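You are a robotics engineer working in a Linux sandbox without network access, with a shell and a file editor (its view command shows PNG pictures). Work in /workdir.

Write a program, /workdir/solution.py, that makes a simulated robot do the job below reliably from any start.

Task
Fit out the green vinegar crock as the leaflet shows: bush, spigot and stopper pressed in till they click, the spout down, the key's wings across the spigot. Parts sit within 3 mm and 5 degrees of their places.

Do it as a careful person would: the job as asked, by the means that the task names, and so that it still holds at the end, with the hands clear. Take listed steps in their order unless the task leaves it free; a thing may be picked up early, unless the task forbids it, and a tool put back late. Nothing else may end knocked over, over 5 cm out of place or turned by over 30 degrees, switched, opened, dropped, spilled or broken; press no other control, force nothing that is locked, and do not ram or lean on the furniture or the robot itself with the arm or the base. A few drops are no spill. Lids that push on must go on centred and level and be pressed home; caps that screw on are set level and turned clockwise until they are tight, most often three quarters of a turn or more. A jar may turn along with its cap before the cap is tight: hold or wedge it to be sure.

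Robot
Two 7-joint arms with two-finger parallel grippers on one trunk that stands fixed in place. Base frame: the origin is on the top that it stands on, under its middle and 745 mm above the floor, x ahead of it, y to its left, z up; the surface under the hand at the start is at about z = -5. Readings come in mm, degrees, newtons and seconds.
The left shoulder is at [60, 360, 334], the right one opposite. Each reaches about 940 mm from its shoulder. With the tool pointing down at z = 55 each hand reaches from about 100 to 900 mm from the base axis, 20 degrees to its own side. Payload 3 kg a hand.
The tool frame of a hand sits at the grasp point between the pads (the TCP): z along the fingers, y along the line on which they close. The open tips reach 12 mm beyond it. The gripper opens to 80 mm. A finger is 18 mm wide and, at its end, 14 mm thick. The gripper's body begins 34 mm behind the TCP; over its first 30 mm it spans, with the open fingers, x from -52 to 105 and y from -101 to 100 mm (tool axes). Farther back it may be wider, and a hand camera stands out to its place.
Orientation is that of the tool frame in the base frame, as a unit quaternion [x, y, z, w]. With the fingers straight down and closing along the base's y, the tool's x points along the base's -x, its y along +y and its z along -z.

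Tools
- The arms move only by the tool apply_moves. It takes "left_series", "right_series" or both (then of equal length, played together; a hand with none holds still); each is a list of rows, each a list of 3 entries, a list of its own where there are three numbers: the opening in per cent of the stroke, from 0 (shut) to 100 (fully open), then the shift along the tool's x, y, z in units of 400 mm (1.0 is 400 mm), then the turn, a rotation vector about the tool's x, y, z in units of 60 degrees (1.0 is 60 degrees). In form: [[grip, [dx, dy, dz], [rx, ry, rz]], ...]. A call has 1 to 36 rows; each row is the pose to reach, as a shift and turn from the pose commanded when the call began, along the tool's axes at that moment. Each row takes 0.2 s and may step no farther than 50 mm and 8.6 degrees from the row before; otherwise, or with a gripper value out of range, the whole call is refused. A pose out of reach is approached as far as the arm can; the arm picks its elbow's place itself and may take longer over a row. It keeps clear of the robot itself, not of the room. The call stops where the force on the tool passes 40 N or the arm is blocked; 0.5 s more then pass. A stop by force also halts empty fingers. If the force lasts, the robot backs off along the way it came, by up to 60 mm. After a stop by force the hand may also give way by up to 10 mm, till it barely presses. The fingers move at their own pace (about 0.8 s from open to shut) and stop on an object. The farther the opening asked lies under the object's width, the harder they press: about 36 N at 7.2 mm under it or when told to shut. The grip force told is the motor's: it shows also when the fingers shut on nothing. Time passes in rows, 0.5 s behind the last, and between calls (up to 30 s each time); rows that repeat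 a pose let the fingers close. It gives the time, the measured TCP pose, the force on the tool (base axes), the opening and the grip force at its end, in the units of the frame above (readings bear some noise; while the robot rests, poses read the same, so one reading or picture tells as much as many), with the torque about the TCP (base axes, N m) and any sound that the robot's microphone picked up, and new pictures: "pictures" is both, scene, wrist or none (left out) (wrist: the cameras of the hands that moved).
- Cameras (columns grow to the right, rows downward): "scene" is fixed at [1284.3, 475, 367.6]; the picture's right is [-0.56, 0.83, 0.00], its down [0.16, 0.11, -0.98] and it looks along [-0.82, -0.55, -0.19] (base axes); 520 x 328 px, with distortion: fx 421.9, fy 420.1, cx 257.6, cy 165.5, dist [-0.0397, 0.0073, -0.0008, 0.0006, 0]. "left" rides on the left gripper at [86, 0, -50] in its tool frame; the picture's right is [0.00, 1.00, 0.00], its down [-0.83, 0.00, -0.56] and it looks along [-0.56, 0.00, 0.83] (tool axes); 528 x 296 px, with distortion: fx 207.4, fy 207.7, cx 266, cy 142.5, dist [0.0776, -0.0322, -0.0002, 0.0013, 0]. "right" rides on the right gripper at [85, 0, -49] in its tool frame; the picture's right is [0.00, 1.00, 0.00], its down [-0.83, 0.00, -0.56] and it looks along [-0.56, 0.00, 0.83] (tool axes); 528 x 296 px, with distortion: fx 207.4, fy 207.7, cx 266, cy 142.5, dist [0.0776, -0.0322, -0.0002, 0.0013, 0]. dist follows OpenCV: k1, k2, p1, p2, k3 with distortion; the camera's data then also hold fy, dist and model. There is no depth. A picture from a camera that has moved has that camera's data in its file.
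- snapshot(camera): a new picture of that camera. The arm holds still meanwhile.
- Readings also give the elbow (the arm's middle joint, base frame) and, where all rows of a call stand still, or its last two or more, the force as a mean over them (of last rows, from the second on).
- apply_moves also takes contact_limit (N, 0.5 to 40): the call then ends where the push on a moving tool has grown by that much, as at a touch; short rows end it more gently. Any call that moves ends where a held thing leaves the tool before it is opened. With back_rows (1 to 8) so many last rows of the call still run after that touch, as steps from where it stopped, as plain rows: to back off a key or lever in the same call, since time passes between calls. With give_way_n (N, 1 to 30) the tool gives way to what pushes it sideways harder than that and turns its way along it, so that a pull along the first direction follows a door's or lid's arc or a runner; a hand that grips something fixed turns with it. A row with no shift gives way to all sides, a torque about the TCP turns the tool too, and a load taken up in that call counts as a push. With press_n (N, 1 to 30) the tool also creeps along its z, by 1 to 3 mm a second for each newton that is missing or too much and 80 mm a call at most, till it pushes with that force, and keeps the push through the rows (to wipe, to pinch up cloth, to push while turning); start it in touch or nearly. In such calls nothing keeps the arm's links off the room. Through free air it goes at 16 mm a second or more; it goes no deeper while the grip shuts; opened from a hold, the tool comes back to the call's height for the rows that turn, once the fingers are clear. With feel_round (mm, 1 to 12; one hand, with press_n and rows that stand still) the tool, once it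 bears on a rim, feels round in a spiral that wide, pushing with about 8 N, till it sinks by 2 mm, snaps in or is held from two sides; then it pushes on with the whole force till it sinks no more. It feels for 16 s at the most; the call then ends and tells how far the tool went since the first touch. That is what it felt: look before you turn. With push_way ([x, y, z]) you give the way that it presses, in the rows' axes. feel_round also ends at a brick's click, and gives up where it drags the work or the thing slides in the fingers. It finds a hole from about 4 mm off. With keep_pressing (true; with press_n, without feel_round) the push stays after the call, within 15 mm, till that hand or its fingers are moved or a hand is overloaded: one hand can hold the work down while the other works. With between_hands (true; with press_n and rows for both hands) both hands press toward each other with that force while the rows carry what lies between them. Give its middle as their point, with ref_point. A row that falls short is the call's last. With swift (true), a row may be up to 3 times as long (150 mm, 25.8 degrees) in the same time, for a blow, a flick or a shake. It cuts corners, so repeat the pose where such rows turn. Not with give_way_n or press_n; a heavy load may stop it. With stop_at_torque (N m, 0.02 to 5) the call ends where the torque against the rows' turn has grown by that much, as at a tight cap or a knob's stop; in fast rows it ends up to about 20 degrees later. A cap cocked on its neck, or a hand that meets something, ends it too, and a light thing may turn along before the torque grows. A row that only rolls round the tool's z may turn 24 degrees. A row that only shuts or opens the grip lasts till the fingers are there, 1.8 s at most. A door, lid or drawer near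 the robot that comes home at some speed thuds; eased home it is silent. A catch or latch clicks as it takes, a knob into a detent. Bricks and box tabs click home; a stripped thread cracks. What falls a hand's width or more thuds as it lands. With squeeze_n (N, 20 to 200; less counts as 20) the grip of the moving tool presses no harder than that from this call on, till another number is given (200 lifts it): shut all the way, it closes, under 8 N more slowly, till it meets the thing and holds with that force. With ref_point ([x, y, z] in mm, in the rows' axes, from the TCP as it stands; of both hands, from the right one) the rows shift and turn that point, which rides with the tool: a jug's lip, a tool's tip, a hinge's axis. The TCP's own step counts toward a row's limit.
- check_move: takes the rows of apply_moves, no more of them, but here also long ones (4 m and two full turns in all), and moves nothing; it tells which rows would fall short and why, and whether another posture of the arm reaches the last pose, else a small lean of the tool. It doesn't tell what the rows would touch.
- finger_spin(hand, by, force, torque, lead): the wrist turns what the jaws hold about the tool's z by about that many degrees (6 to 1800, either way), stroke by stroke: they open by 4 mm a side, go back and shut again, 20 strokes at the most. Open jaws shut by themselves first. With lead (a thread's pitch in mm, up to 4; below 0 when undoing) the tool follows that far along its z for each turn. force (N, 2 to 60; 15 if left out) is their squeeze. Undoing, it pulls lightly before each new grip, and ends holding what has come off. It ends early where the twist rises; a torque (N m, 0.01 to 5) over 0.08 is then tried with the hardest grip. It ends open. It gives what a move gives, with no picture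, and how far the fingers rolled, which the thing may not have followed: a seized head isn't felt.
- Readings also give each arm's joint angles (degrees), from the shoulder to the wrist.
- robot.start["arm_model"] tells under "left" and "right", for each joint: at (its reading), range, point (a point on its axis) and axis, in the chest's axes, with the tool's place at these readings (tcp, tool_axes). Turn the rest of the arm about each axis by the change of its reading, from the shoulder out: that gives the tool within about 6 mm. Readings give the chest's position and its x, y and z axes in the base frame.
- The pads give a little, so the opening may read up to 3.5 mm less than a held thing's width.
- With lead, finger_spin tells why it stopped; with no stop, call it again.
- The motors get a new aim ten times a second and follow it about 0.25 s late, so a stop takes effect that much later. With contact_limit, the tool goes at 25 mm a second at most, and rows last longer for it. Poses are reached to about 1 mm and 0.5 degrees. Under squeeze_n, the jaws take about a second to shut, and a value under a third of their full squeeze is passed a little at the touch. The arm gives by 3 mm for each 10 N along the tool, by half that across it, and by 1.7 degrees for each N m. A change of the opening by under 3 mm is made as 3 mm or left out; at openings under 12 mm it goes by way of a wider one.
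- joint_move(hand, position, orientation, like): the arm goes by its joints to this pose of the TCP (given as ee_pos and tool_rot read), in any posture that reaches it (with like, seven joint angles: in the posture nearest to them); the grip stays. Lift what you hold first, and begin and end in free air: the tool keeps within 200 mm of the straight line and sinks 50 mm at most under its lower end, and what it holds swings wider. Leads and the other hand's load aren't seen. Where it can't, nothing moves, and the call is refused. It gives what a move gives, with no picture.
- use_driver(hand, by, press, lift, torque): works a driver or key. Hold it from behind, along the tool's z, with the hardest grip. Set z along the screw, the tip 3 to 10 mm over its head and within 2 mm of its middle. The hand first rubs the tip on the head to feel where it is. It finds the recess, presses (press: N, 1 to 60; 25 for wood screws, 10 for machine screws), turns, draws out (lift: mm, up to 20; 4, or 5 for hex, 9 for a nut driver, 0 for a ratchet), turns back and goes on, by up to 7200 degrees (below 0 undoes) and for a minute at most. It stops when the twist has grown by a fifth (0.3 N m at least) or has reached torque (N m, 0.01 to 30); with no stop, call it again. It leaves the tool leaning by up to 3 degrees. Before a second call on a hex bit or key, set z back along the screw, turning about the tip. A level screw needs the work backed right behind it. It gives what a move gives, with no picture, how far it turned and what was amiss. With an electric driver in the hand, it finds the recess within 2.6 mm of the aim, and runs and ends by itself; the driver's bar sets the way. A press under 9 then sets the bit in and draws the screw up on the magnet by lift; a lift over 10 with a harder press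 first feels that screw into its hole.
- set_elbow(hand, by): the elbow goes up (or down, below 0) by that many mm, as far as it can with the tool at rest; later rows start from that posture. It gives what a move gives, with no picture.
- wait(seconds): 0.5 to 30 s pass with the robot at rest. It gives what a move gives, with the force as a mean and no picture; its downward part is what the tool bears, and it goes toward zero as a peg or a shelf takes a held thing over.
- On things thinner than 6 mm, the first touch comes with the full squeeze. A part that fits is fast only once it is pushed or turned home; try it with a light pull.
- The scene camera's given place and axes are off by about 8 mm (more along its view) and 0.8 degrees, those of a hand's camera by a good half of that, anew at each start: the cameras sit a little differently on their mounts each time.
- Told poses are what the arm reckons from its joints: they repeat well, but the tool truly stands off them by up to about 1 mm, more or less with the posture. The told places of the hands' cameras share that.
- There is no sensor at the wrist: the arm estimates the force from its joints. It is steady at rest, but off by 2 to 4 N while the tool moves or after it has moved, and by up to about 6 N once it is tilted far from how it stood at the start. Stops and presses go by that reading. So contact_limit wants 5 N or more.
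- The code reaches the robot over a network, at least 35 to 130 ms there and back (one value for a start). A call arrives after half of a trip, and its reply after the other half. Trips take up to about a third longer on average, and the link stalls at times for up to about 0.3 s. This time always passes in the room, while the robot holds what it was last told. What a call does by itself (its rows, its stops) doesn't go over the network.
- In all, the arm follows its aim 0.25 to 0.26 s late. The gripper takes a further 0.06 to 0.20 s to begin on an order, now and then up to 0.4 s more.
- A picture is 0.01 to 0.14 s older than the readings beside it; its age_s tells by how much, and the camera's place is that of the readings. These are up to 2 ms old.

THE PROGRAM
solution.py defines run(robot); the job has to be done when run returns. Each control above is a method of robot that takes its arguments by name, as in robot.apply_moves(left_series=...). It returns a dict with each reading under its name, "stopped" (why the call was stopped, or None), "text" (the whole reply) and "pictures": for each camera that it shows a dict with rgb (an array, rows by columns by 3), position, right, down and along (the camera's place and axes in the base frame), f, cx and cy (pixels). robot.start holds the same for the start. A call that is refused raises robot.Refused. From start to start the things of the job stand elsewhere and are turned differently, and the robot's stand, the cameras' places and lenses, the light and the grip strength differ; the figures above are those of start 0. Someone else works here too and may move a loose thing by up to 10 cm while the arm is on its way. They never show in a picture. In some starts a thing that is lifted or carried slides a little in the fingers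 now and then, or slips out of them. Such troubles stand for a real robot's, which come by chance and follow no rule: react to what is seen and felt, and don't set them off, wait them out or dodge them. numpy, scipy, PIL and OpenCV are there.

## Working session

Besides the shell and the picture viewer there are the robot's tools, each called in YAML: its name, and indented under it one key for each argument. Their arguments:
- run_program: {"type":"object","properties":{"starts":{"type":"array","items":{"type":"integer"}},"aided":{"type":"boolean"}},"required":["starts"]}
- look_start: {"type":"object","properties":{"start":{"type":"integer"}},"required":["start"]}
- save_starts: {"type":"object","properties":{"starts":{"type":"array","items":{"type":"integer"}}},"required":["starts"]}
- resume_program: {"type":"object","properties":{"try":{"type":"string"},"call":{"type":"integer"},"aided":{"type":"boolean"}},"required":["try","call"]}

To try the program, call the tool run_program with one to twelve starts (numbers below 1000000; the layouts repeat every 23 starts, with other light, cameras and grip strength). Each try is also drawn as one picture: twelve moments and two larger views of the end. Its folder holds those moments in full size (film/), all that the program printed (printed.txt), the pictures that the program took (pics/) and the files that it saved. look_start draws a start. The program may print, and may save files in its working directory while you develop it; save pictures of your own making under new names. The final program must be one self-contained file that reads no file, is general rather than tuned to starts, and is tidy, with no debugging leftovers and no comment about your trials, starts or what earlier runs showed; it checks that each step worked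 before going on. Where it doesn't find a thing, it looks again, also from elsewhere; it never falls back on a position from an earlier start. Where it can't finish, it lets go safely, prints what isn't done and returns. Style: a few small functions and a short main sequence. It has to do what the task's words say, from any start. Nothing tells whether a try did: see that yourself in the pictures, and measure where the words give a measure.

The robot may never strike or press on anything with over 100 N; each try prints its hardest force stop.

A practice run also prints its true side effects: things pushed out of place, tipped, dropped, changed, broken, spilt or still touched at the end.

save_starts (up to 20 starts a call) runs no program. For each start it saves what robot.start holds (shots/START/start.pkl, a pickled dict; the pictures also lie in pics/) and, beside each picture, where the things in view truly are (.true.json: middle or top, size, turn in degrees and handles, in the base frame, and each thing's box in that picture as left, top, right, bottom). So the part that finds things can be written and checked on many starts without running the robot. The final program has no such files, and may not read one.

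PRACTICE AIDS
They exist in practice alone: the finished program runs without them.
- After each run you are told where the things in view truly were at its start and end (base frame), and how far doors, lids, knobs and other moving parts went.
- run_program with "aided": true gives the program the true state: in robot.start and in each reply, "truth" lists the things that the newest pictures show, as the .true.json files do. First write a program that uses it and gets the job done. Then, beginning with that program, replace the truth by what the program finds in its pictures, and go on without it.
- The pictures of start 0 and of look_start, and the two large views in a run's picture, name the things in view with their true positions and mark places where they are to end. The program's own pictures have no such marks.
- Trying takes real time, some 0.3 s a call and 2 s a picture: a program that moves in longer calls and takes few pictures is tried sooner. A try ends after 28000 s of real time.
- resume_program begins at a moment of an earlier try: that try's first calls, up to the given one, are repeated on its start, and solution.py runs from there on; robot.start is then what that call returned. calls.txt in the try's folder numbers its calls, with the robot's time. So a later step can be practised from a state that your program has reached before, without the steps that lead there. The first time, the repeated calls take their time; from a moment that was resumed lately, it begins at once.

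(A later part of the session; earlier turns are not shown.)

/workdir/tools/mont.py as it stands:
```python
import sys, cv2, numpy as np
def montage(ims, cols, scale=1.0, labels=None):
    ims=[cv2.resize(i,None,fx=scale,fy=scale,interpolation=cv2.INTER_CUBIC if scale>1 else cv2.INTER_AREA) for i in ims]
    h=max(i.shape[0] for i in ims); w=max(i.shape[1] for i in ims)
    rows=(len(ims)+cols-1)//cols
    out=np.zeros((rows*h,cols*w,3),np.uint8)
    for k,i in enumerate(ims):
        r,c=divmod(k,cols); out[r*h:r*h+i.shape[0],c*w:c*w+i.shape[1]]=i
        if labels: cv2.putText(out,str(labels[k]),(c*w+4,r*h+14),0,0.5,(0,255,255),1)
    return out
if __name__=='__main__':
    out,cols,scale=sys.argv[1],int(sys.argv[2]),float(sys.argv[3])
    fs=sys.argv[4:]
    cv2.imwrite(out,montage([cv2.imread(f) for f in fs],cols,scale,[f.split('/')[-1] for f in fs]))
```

View /workdir/v/m1.png

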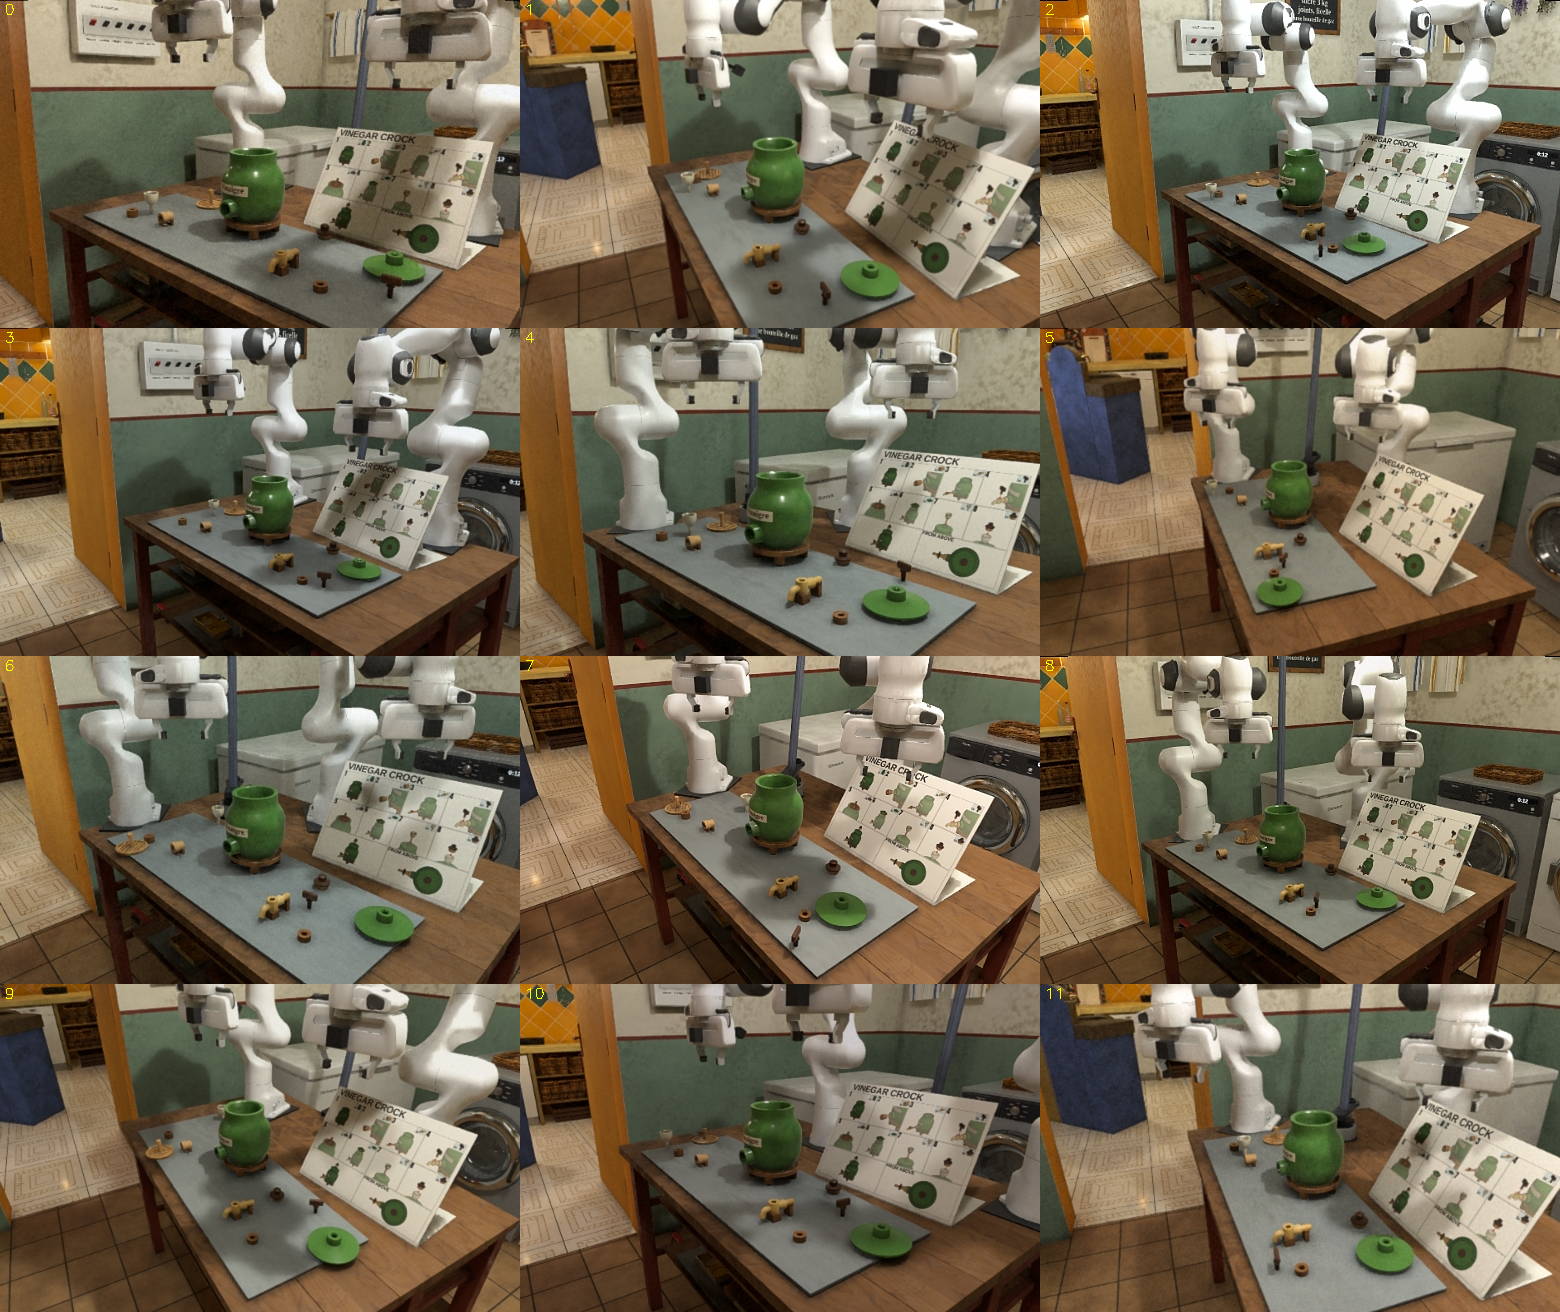

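```bash
cd /workdir && cat > tools/truths.py <<'EOF'
import json,numpy as np
def load(s):
    T={}
    for c in ['scene','left','right']:
        for t in json.load(open(f'/workdir/shots/{s}/pics/000_{c}.true.json'))['things']: T[t['name'].split()[-1]]=t
    return T
if __name__=='__main__':
  for s in range(23):
    T=load(s); c=T['crock']; a=np.radians(c['yaw']-90); u=np.array([np.cos(a),np.sin(a)]); v=np.array([-u[1],u[0]])
    o=np.array(c['centre'][:2])
    print(s,o.astype(int),int(c['yaw']-90),' '.join(f"{n[:4]}({(np.array(T[n]['centre'][:2])-o)@u:.0f},{(np.array(T[n]['centre'][:2])-o)@v:.0f})" for n in ['board','bush','spigot','key','lid','stopper','grate','cup','leaflet'] if n in T))
EOF
python3 tools/truths.py
cat > lib0.py <<'EOF'
import numpy as np, cv2, pickle
from scipy.spatial.transform import Rotation as Rot
def unit(v):
    v=np.asarray(v,float); return v/np.linalg.norm(v)
def frame(z,x):
    z=unit(z); x=unit(np.asarray(x,float)-np.dot(x,z)*z); return np.column_stack([x,np.cross(z,x),z])
CAM_P=np.array([86,0,-50.]); CAM_R=np.column_stack([[0,1,0],[-0.8272,0,-0.562],[-0.562,0,0.8272]])
def cam_pose(pos,along,down):
    a=unit(along); d=unit(np.asarray(down,float)-np.dot(down,a)*a); Rc=np.column_stack([np.cross(d,a),d,a])
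    R=Rot.from_matrix(Rc@CAM_R.T).as_matrix(); return np.asarray(pos,float)-R@CAM_P,R
class Arm:
    def __init__(s,robot,side):
        s.r=robot; s.side=side; s.last=robot.start; s.grip=min(100,robot.start[side+'_gripper_width']/0.8); s.sync()
    def meas(s): return np.array(s.last[s.side+'_ee_pos']),Rot.from_quat(s.last[s.side+'_tool_rot']).as_matrix()
    def sync(s): s.p,s.R=s.meas()
    def force(s): return np.array(s.last[s.side+'_wrist_force'])
    def rows(s,ways,step=45,ang=8):
        rows=[]; p0,R0=s.p,s.R
        for p,R in ways:
            rv=Rot.from_matrix(R0.T@R).as_rotvec()
            n=max(1,int(np.ceil(max(np.linalg.norm(p-p0)/step,np.degrees(np.linalg.norm(rv))/ang))))
            for i in range(1,n+1): rows.append((p0+(p-p0)*i/n,R0@Rot.from_rotvec(rv*i/n).as_matrix()))
            p0,R0=p,R
        return rows
    def enc(s,rows): return [[s.grip,list(s.R.T@(p-s.p)/400),list(np.degrees(Rot.from_matrix(s.R.T@R).as_rotvec())/60)] for p,R in rows]
    def go(s,p=None,R=None,grip=None,step=45,ang=8,hold=0,**kw):
        p=s.p if p is None else np.asarray(p,float); R=s.R if R is None else R
        if grip is not None: s.grip=grip
        rows=s.rows([(p,R)],step,ang)+[(p,R)]*hold
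        while rows:
            part,rows=rows[:36],rows[36:]
            s.last=s.r.apply_moves(**{s.side+'_series':s.enc(part)},**kw)
            s.p,s.R=part[-1]
            if s.last['stopped'] or 'press_n' in kw: s.sync(); break
        mp,mR=s.meas()
        if np.linalg.norm(mp-s.p)>8: print('short',mp-s.p); s.sync()
        return s.last
    def jm(s,p,R,**kw):
        s.last=s.r.joint_move(hand=s.side,position=[float(x) for x in p],orientation=[float(x) for x in Rot.from_matrix(R).as_quat()],**kw); s.sync(); return s.last
    def snap(s,name=None):
        r=s.r.snapshot(camera=s.side)
        if name: pickle.dump(dict(pic=r['pictures'][s.side],truth=r.get('truth'),pose=s.meas(),side=s.side),open(name+'.pkl','wb'))
        return r
EOF
cat lib0.py > solution.py; cat >> solution.py <<'EOF'
def run(robot):
    print([ (t['name'],t['centre']) for t in robot.start['truth']])
    L=Arm(robot,'left')
    a=np.radians(-12); n=np.array([np.cos(a),np.sin(a),0]); w=np.array([-n[1],n[0],0]); Z=np.array([0,0,1.])
    t=np.radians(30); N=n*np.cos(t)+Z*np.sin(t); up=-n*np.sin(t)+Z*np.cos(t)
    c=np.array([223,199,127.])+n*20
    p,R=cam_pose(c+N*260+up*30,-N,-up)
    print(p,R)
    try:
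        r=L.jm(p,R)
    except robot.Refused as e:
        print('refused',e)
        p,R=cam_pose(c+N*260+up*30,-N,up); r=L.jm(p,R)
    print(r['text'])
    r=L.snap('leaf'); print(r['text']); print(r.keys())
    k=0
    for du in (70,0):
        for dw in (-120,0,120):
            p,R=cam_pose(c+N*150+up*du+w*dw,-N,-up)
            r=L.go(p,R,contact_limit=None) if False else L.go(p,R)
            print(r['stopped'],L.meas()[0]-p,L.force())
            L.snap('leaf%d'%k); k+=1
    print(r['text'])
EOF
```

```text
0 [433 -98] -9 bush(118,-199) spig(127,210) key(79,418) lid(-26,378) stop(-93,165) grat(-89,-251) cup(90,-309) leaf(-254,260)
1 [469 -39] -7 boar(61,-1) bush(116,-201) spig(128,209) key(74,391) lid(-47,376) stop(-20,131) grat(85,-370) cup(182,-254)
2 [453 -47] -12 bush(118,-200) spig(126,210) key(189,314) lid(56,349) stop(-79,167) grat(-77,-381) cup(183,-308) leaf(-230,248)
3 [470 -51] -7 bush(116,-200) spig(127,209) key(118,363) lid(-22,366) stop(-78,223) grat(-105,-326) cup(-11,-342) leaf(-272,241)
4 [403  67] -48 boar(60,-0) bush(117,-200) spig(127,210) key(-97,296) lid(29,352) stop(-83,141) grat(-56,-309) cup(57,-311) leaf(-303,258)
5 [415  59] -51 boar(60,-0) bush(118,-200) spig(127,210) key(102,280) lid(151,400) stop(9,165) cup(211,-321) leaf(-281,306)
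6 [393  84] -46 boar(60,0) bush(118,-199) spig(126,210) key(51,248) lid(-12,402) stop(-41,211) grat(206,-322) cup(-102,-290) leaf(-280,274)
7 [410  65] -34 boar(60,-0) bush(116,-200) spig(128,209) key(213,362) lid(60,346) stop(-43,217) grat(133,-410) cup(-61,-240) leaf(-258,261)
8 [381  57] -43 boar(61,-1) bush(118,-201) spig(126,209) key(104,294) lid(-54,386) stop(-89,160) grat(-58,-299) cup(98,-337) leaf(-251,338)
9 [427 -62] -14 boar(61,-0) bush(116,-201) spig(129,209) key(-56,302) lid(-8,426) stop(-1,198) grat(204,-232) cup(-104,-362) leaf(-264,306)
10 [ 454 -201] -2 boar(60,0) bush(117,-200) spig(128,210) key(-2,288) lid(19,417) stop(-74,183) grat(-5,-429) cup(144,-420)
11 [422  50] -45 boar(61,-0) bush(117,-199) spig(127,210) key(184,284) lid(-44,325) stop(-46,204) grat(-16,-359) cup(118,-271) leaf(-245,282)
12 [431 -47] -12 boar(61,1) bush(118,-199) spig(127,211) key(219,276) lid(50,305) stop(-50,-125) grat(15,-282) cup(28,-409) leaf(-248,263)
13 [450  25] -8 boar(61,0) bush(118,-200) spig(125,210) key(213,354) lid(-5,418) stop(-84,150) grat(132,-429) cup(-102,-304) leaf(-245,317)
14 [ 445 -197] -1 boar(60,0) bush(116,-200) spig(128,209) key(167,266) lid(5,382) stop(-12,229) grat(-63,-399) cup(118,-429)
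15 [446 -30] -15 boar(61,1) bush(120,-199) spig(125,211) key(223,289) lid(-30,384) stop(-72,207) grat(-54,-285) cup(99,-379)
16 [349  93] -38 boar(60,-0) bush(117,-200) spig(126,210) key(17,417) lid(135,397) stop(-56,194) grat(-102,-342) cup(101,-305) leaf(-249,343)
17 [ 436 -210] -4 boar(61,0) bush(120,-199) spig(126,211) key(149,352) lid(-28,413) stop(-49,209) grat(10,-271) cup(-26,-411)
18 [ 406 -154] -12 boar(60,-0) bush(116,-201) spig(128,209) key(-17,229) lid(-30,360) stop(-12,122) grat(-50,-409) cup(58,-243)
19 [411  35] -49 boar(60,1) bush(119,-199) spig(126,212) key(102,256) lid(16,344) stop(-39,128) grat(-4,-401) cup(87,-356) leaf(-312,235)
20 [407  66] -49 boar(60,-1) bush(116,-200) spig(128,210) key(-85,292) lid(-3,429) stop(-76,214) grat(-8,-227) cup(175,-376) leaf(-277,246)
21 [399  47] -46 bush(117,-201) spig(127,209) key(209,318) lid(93,416) stop(11,125) grat(-71,-271) cup(163,-371) leaf(-309,295)
22 [415 -67] -13 boar(61,-0) bush(116,-201) spig(128,209) key(201,357) lid(31,350) stop(-3,154) grat(141,-429) cup(77,-318)
```

run_program:
  starts: [0]
  aided: true

```text
start 0: the program ran to its end; ended at 11 s after 14 calls; force stops 0; side effects: none; picture: runs/004_start0/film.png
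truly, at the start (base frame, mm): spigot key middle [576.0, 303.0, 29.0], turned 93.0 degrees; round wooden grate middle [306.0, -332.0, 33.0], turned 91.0 degrees; stoneware lid middle [466.0, 279.0, 27.0], turned -28.0 degrees; filling cup middle [474.0, -417.0, 39.0], turned -120.0 degrees; cork bush middle [518.0, -313.0, 29.0], turned 81.0 degrees; boxwood spigot middle [591.0, 90.0, 35.0], turned 81.0 degrees; knobbed stopper middle [367.0, 80.0, 25.0], turned 140.0 degrees; stoneware crock middle [433.0, -98.0, 112.0], turned 81.0 degrees; leaflet middle [223.0, 199.0, 127.0], turned 78.0 degrees
truly, at the end (base frame, mm): spigot key middle [576.0, 303.0, 29.0], turned 93.0 degrees; round wooden grate middle [306.0, -332.0, 33.0], turned 91.0 degrees; stoneware lid middle [467.0, 279.0, 27.0], turned -28.0 degrees; filling cup middle [474.0, -417.0, 39.0], turned -120.0 degrees; cork bush middle [519.0, -312.0, 29.0], turned 81.0 degrees; boxwood spigot middle [591.0, 90.0, 35.0], turned 81.0 degrees; knobbed stopper middle [368.0, 79.0, 25.0], turned 140.0 degrees; leaflet middle [223.0, 199.0, 127.0], turned 78.0 degrees; stoneware crock middle [437.0, -118.0, 112.0], turned 88.0 degrees; crock parts board middle [493.0, -107.0, 17.0], turned 81.0 degrees
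truly, parts that move: brown carton back bottom flap turns from 90 (shut) to 0 (open) degrees: 0 at the start, 0 to 0 on the way, 0 at the end
[('spigot key', [576.0, 303.0, 29.0]), ('round wooden grate', [306.0, -332.0, 33.0]), ('stoneware lid', [466.0, 279.0, 27.0]), ('filling cup', [474.0, -417.0, 39.0]), ('cork bush', [518.0, -313.0, 29.0]), ('boxwood spigot', [591.0, 90.0, 35.0]), ('knobbed stopper', [367.0, 80.0, 25.0]), ('stoneware crock', [433.0, -98.0, 112.0]), ('leaflet', [223.0, 199.0, 127.0])]
[393.21095585 162.82054447 200.86598484] [[ 7.15050169e-02  2.07911691e-01 -9.75530503e-01]
 [-1.51988605e-02  9.78147601e-01  2.07355409e-01]
 [ 9.97324434e-01 -6.93889390e-17  7.31024815e-02]]
t: 2.5
left_ee_pos: [392.8, 162.9, 200.8]
left_tool_rot: [-0.071, -0.678, -0.076, 0.728]
left_wrist_force: [0.5, -0.3, -0.3]
left_wrist_torque: [0.16, 0.17, 0.33]
left_gripper_width: 80.0
left_gripper_force: 0.1
left_joint angles: [11.6, 43.7, 12.4, 96.6, 12.6, 132.4, 16.6]
left_elbow: [327.0, 286.9, 507.1]
right_ee_pos: [590.6, -146.1, 439.1]
right_tool_rot: [0.0, 1.0, 0.0, 0.0]
right_wrist_force: [0.2, 0.0, 0.2]
right_wrist_torque: [-0.01, -0.01, -0.02]
right_gripper_width: 80.0
right_gripper_force: 0.1
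right_joint angles: [17.5, 1.6, 4.5, 100.7, -0.1, 77.7, 22.1]
right_elbow: [144.9, -325.9, 647.9]
chest position: [-0.1, -0.1, 333.8]
chest axes: [[1.0, -0.0001, 0.0], [0.0001, 1.0, 0.0], [0.0, 0.0, 1.0]]
taken
dict_keys(['stopped', 'text', 'taken', 'truth', 'pictures'])
None [-0.31752714 -0.20731485  0.69299901] [ 1.1 -0.1 -0.1]
None [ 0.83306996  0.41497306 -0.00700099] [ 1.4 -0.2  0.9]
None [ 0.68366706 -0.06273903  0.49299901] [-0.8 -4.4 -0.6]
None [-3.65269317  3.06959433  0.81477727] [-7.5 15.2  6.3]
None [ 0.79790394  0.19188224 -0.28522273] [ 0.4 -0.9 -0.4]
None [0.44850104 0.31417015 0.01477727] [ 2.  -1.5 -0.5]
t: 10.7
left_ee_pos: [340.1, 297.2, 119.9]
left_tool_rot: [-0.071, -0.677, -0.076, 0.729]
left_wrist_force: [2.0, -1.5, -0.5]
left_wrist_torque: [0.25, 0.08, 0.24]
left_gripper_width: 80.0
left_gripper_force: 0.1
left_joint angles: [5.9, 42.4, 6.2, 114.7, -1.3, 117.4, 3.7]
left_elbow: [331.1, 323.1, 511.9]
right_ee_pos: [590.6, -145.6, 438.9]
right_tool_rot: [0.0, 1.0, 0.0, 0.0]
right_wrist_force: [0.3, -0.2, 0.4]
right_wrist_torque: [-0.06, 0.02, -0.02]
right_gripper_width: 80.0
right_gripper_force: 0.2
right_joint angles: [17.5, 1.7, 4.6, 100.7, -0.1, 77.7, 22.1]
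right_elbow: [145.1, -325.9, 646.9]
left joints allow a turn about the tool's z of: [280.0, -190.0]
chest position: [-0.1, -0.1, 333.8]
chest axes: [[1.0, 0.0001, 0.0], [-0.0001, 1.0, 0.0], [0.0, 0.0, 1.0]]
```

```bash
cd /workdir && ls runs/004_start0 runs/004_start0/pics && python3 tools/mont.py v/a.png 1 3 runs/004_start0/pics/*left.png >/dev/null; python3 - <<'EOF'
import pickle,cv2,sys
sys.path.insert(0,'/workdir/tools')
from mont import montage
g=lambda n: pickle.load(open(f'/workdir/runs/004_start0/{n}.pkl','rb'))['pic']['rgb'][:,:,::-1].copy()
cv2.imwrite('/workdir/v/a.png',montage([g('leaf')],1,3))
cv2.imwrite('/workdir/v/b.png',montage([g('leaf0')[:,130:480],g('leaf2')[:,60:410],g('leaf3')[:,130:480],g('leaf5')[:,60:410]],2,2.4))
EOF
```

```text
runs/004_start0:
calls.txt
film
film.png
leaf.pkl
leaf0.pkl
leaf1.pkl
leaf2.pkl
leaf3.pkl
leaf4.pkl
leaf5.pkl
pics
printed.txt
solution.py

runs/004_start0/pics:
000_left.json
000_left.png
000_right.json
000_right.png
000_scene.json
000_scene.png
002_left.json
002_left.png
004_left.json
004_left.png
007_left.json
007_left.png
009_left.json
009_left.png
011_left.json
011_left.png
013_left.json
013_left.png
016_left.json
016_left.png
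```

View /workdir/v/a.png

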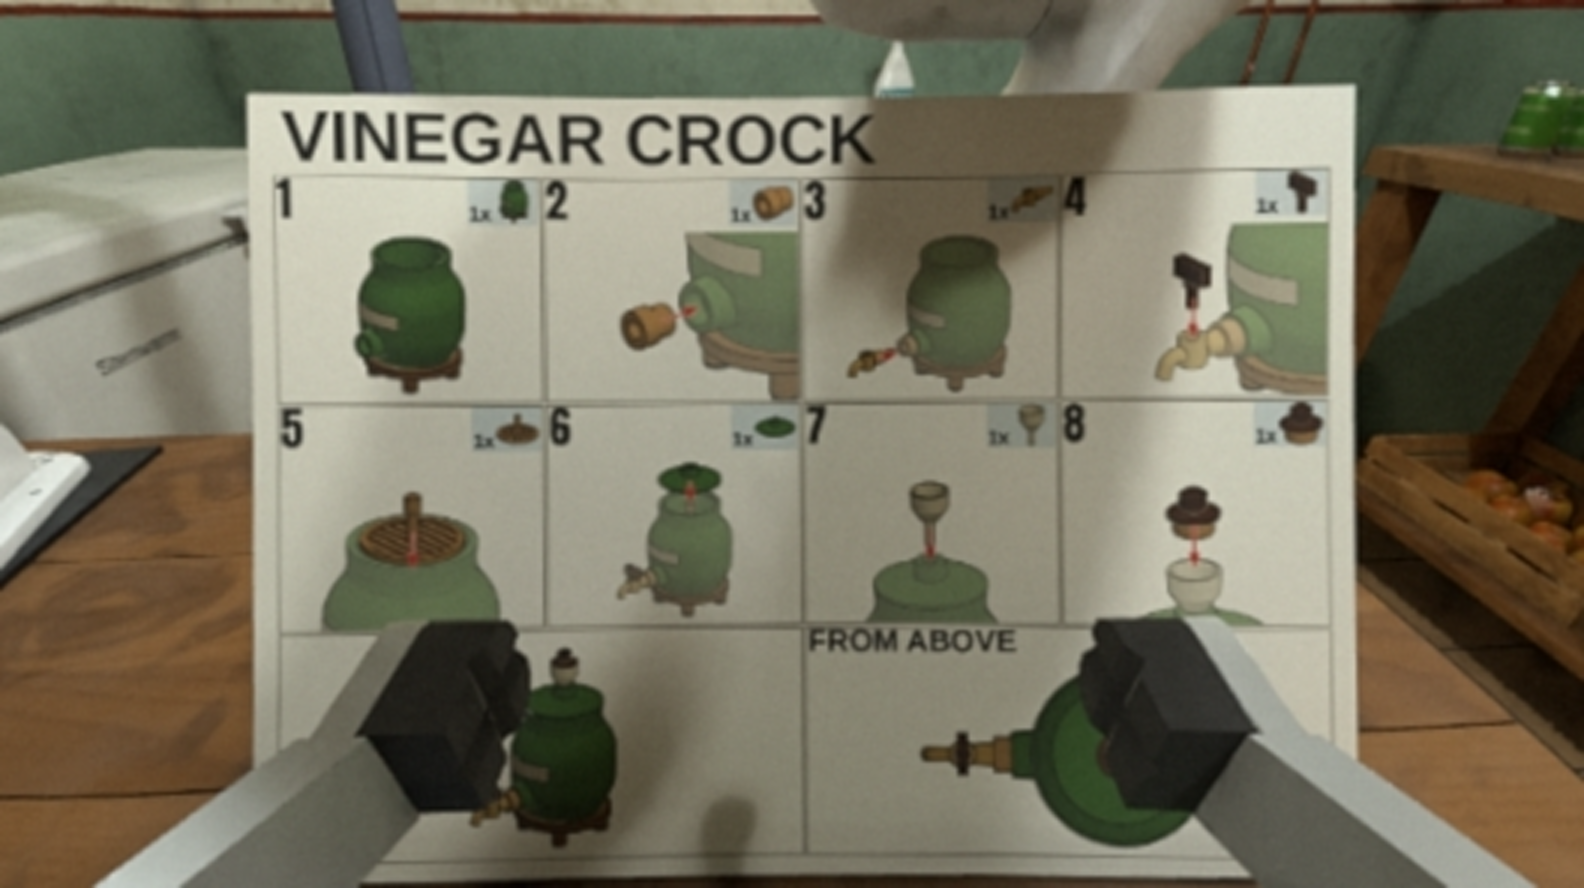

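View /workdir/v/b.png

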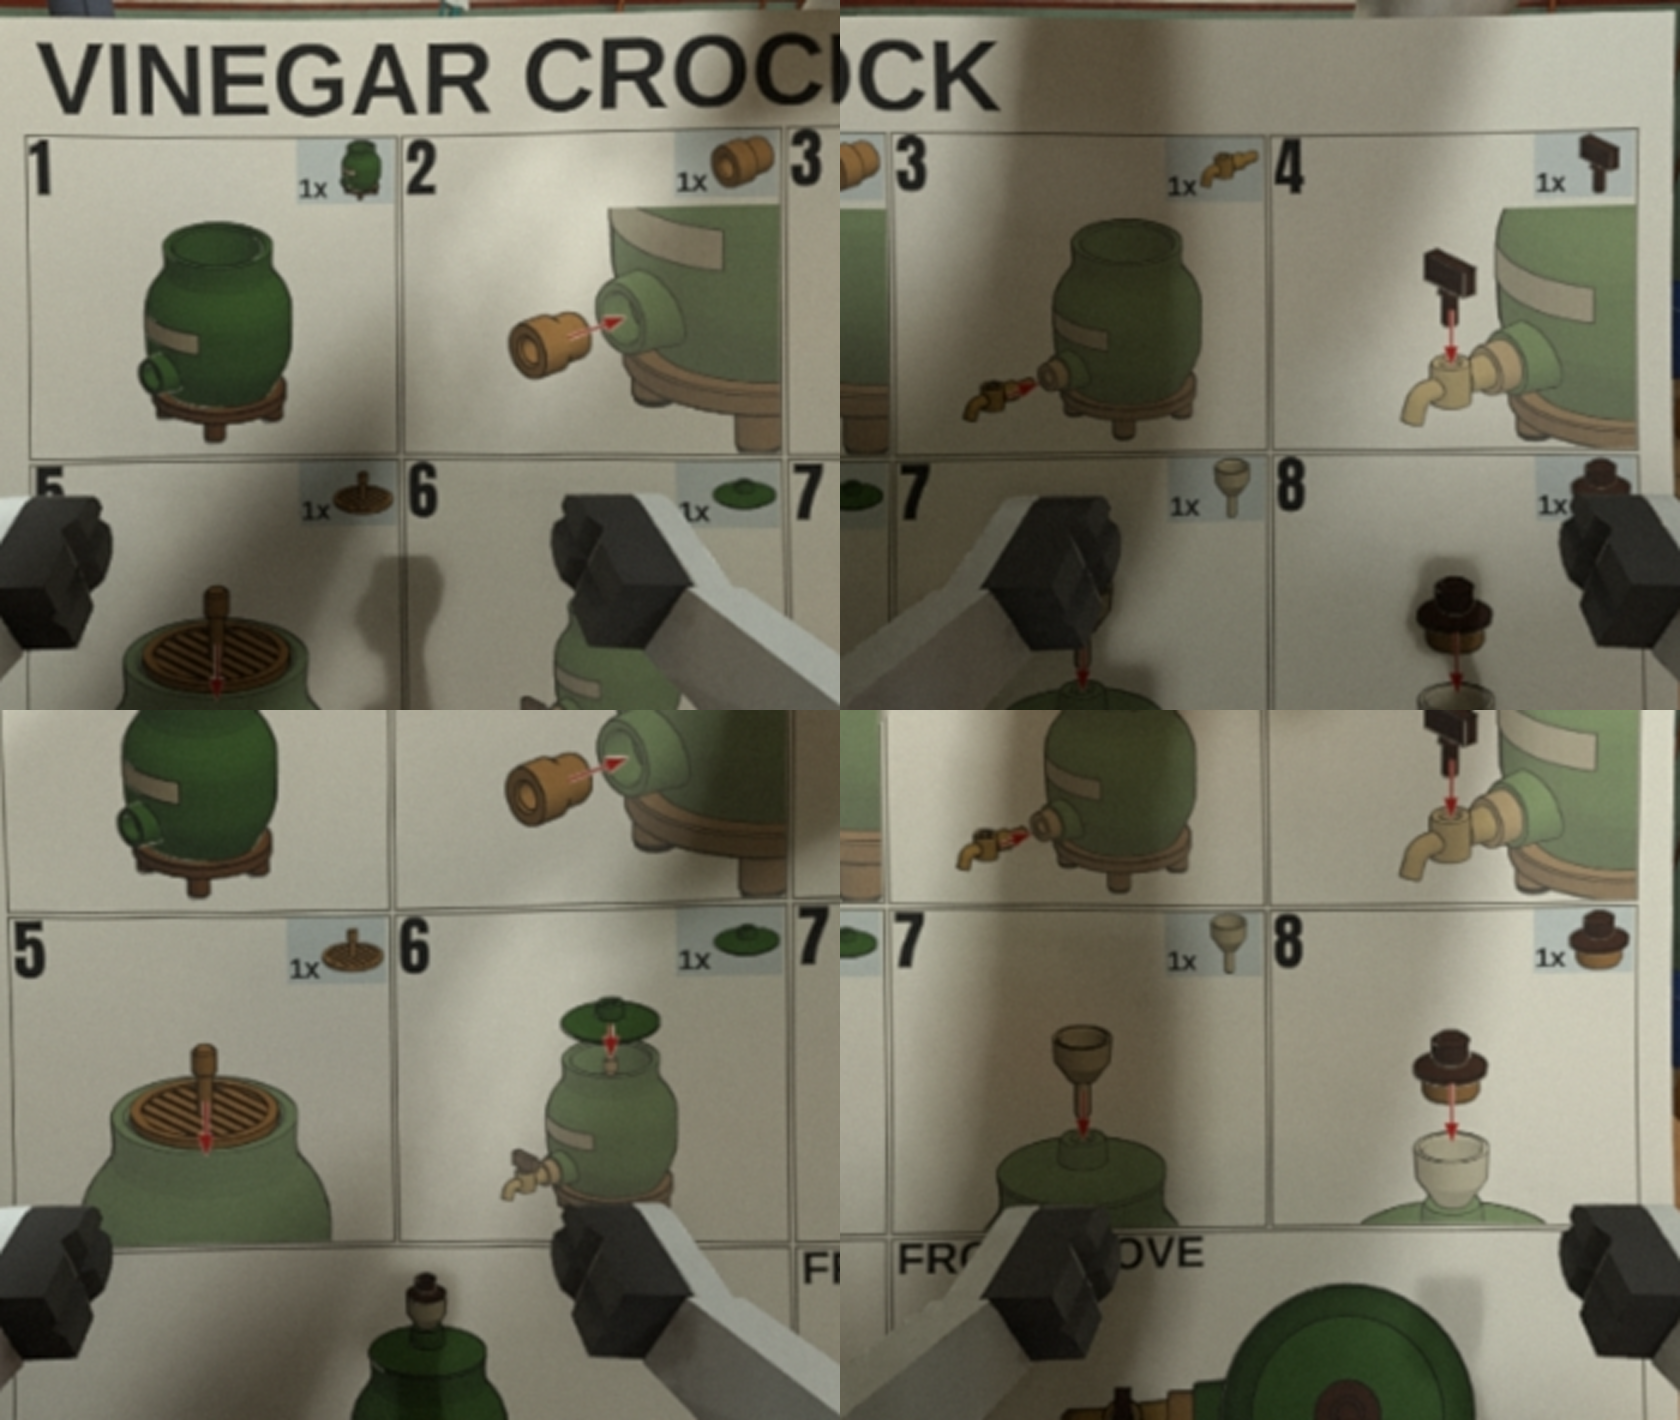

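```bash
cd /workdir && cat lib0.py > solution.py; cat >> solution.py <<'EOF'
Z=np.array([0,0,1.])
def view(c,az,el,d):
    az,el=np.radians([az,el]); n=np.array([np.cos(az),np.sin(az),0]); N=n*np.cos(el)+Z*np.sin(el)
    return cam_pose(c+N*d,-N,n*np.sin(el)-Z*np.cos(el))
def run(robot):
    T={t['name'].split()[-1]:t for t in robot.start['truth']}
    C={k:np.array(t['centre']) for k,t in T.items()}
    y=T['crock']['yaw']-90; u=np.array([np.cos(np.radians(y)),np.sin(np.radians(y)),0])
    L=Arm(robot,'left'); R=Arm(robot,'right')
    C['top']=C['crock']-7.5*u+Z*90; C['boss']=C['crock']+88*u-Z*45
    def tour(A,items):
        for name,views in items:
            for i,(az,el,d) in enumerate(views):
                p,Q=view(C[name],y+az,el,d)
                try:
                    if i==0 or abs(az-views[i-1][0])>50:
                        A.go([A.p[0],A.p[1],max(A.p[2],330)])
                        A.jm([p[0],p[1],max(p[2],330)],Q)
                    r=A.go(p,Q,hold=1)
                    if r['stopped']: print(name,r['stopped'])
                    A.snap(f'{A.side[0]}_{name}_{i}')
                except robot.Refused as e: print(name,i,e)
        A.go([A.p[0],A.p[1],max(A.p[2],330)])
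    R.go([450,-450,400])
    tour(L,[('key',[(0,90,150),(0,56,150),(0,25,170),(70,30,170)]),('lid',[(0,90,170),(0,56,170),(30,25,220)]),('stopper',[(0,90,150),(20,56,150),(20,25,190)]),('spigot',[(0,90,150),(0,56,150),(0,25,170),(90,90,150),(90,56,150),(90,25,160),(180,56,150)])])
    L.go([550,450,400])
    tour(R,[('grate',[(0,90,170),(0,56,170),(-50,25,200)]),('cup',[(0,90,150),(0,56,150),(-30,20,170)]),('bush',[(0,90,150),(0,56,150),(0,25,170),(-90,90,150),(-90,56,150),(-80,30,170)]),
      ('boss',[(0,20,170),(0,45,200),(-45,25,180),(-80,25,200)]),('crock',[(-90,20,300),(-45,20,300),(0,20,300)]),('top',[(0,56,200),(0,90,200),(0,90,150),(-90,70,170),(-180,70,170)])])
EOF
```

```text
(no output)
```

run_program:
  starts: [2]
  aided: true

```text
start 2: the program ran to its end; ended at 131 s after 112 calls; force stops 7, the hardest at 94 N; side effects: none; picture: runs/005_start2/film.png
truly, at the start (base frame, mm): spigot key middle [703.0, 221.0, 32.0], turned 36.0 degrees; round wooden grate middle [298.0, -404.0, 36.0], turned 151.0 degrees; stoneware lid middle [580.0, 283.0, 30.0], turned -126.0 degrees; filling cup middle [568.0, -386.0, 42.0], turned 22.0 degrees; cork bush middle [527.0, -267.0, 32.0], turned 78.0 degrees; boxwood spigot middle [620.0, 132.0, 39.0], turned 78.0 degrees; knobbed stopper middle [410.0, 133.0, 29.0], turned -89.0 degrees; leaflet middle [280.0, 243.0, 131.0], turned 80.0 degrees; stoneware crock middle [453.0, -47.0, 115.0], turned 78.0 degrees
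truly, at the end (base frame, mm): spigot key middle [690.0, 252.0, 18.0], turned 17.0 degrees; round wooden grate middle [297.0, -404.0, 36.0], turned 151.0 degrees; stoneware lid middle [580.0, 286.0, 30.0], turned -126.0 degrees; filling cup middle [632.0, -336.0, 17.0], turned -55.0 degrees; cork bush middle [477.0, -291.0, 26.0], turned 27.0 degrees; boxwood spigot middle [625.0, 131.0, 39.0], turned 79.0 degrees; knobbed stopper middle [410.0, 133.0, 29.0], turned -89.0 degrees; stoneware crock middle [452.0, -48.0, 115.0], turned 78.0 degrees; crock parts board middle [511.0, -60.0, 21.0], turned 78.0 degrees; leaflet middle [280.0, 243.0, 131.0], turned 80.0 degrees
truly, parts that move: brown carton right bottom flap turns from 90 (shut) to 0 (open) degrees: -0 at the start, -0 to -0 on the way, -0 at the end; brown carton back bottom flap turns from 90 (shut) to 0 (open) degrees: 0 at the start, 0 to 0 on the way, 0 at the end; brown carton front bottom flap turns from 90 (shut) to 0 (open) degrees: 0 at the start, 0 to 0 on the way, 0 at the end; brown carton left bottom flap turns from 90 (shut) to 0 (open) degrees: 0 at the start, 0 to 0 on the way, 0 at the end
key 0 it found no way there; nothing moved
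short [-97.38899051  23.1302504  114.26450744]
short [-118.58814541   27.51501422  145.26314177]
short [  -2.1    0.6 -118.1]
key 3 it found no way there; nothing moved
short [ -2.4   0.9 -99.4]
short [-13.42845445   3.15550524  13.78375599]
short [-64.720998   -55.1164153   39.13222868]
short [ -2.2   0.4 -91.8]
stopper stopped in row 6 (left hand): the force on the tool passed its limit at 88 N (the readings are from after the stop); the commanded pose is now the measured one
stopper stopped in row 2 (left hand): the force on the tool passed its limit at 94 N (the readings are from after the stop); the commanded pose is now the measured one
short [-21.38899051   5.4302504   27.16450744]
short [-42.68814541   9.71501422  58.76314177]
short [  -2.3    0.9 -138.8]
spigot stopped in row 3 (left hand): the force on the tool passed its limit at 62 N (the readings are from after the stop); the commanded pose is now the measured one
grate stopped in row 8 (right hand): the force on the tool passed its limit at 68 N (the readings are from after the stop); the commanded pose is now the measured one
short [-4.3232804  44.64803274 44.77297271]
short [ -1.5   0.5 -64.2]
short [-17.08814541   4.11501422  24.76314177]
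bush stopped in row 6 (right hand): the force on the tool passed its limit at 54 N (the readings are from after the stop); the commanded pose is now the measured one
bush stopped in row 3 (right hand): the force on the tool passed its limit at 60 N (the readings are from after the stop); the commanded pose is now the measured one
boss 0 it found no way there; nothing moved
short [-19.94199124 -38.55895899  32.62890278]
boss stopped in row 6 (right hand): the force on the tool passed its limit at 40 N (the readings are from after the stop); the commanded pose is now the measured one
boss stopped in row 4 (right hand): the arm was blocked; the commanded pose is now the measured one
short [-4.27084306e+01 -6.25502102e+01  1.03540745e-02]
```

```bash
cd /workdir && cat > tools/pk.py <<'EOF'
import pickle,cv2,sys,glob,numpy as np
sys.path.insert(0,'/workdir/tools')
from mont import montage
if __name__=='__main__':
    out,cols,scale=sys.argv[1],int(sys.argv[2]),float(sys.argv[3]); x0,x1,y0,y1=map(int,sys.argv[4].split(','))
    fs=sys.argv[5:]
    cv2.imwrite(out,montage([pickle.load(open(f,'rb'))['pic']['rgb'][y0:y1,x0:x1,::-1].copy() for f in fs],cols,scale,[f.split('/')[-1][:-4] for f in fs]))
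EOF
python3 tools/pk.py v/a.png 6 1 134,398,20,270 runs/005_start2/*.pkl; ls runs/005_start2/film
```

```text
00_0s.png
01_13s.png
02_26s.png
03_37s.png
04_50s.png
05_63s.png
06_69s.png
07_82s.png
08_94s.png
09_106s.png
10_118s.png
11_131s.png
```

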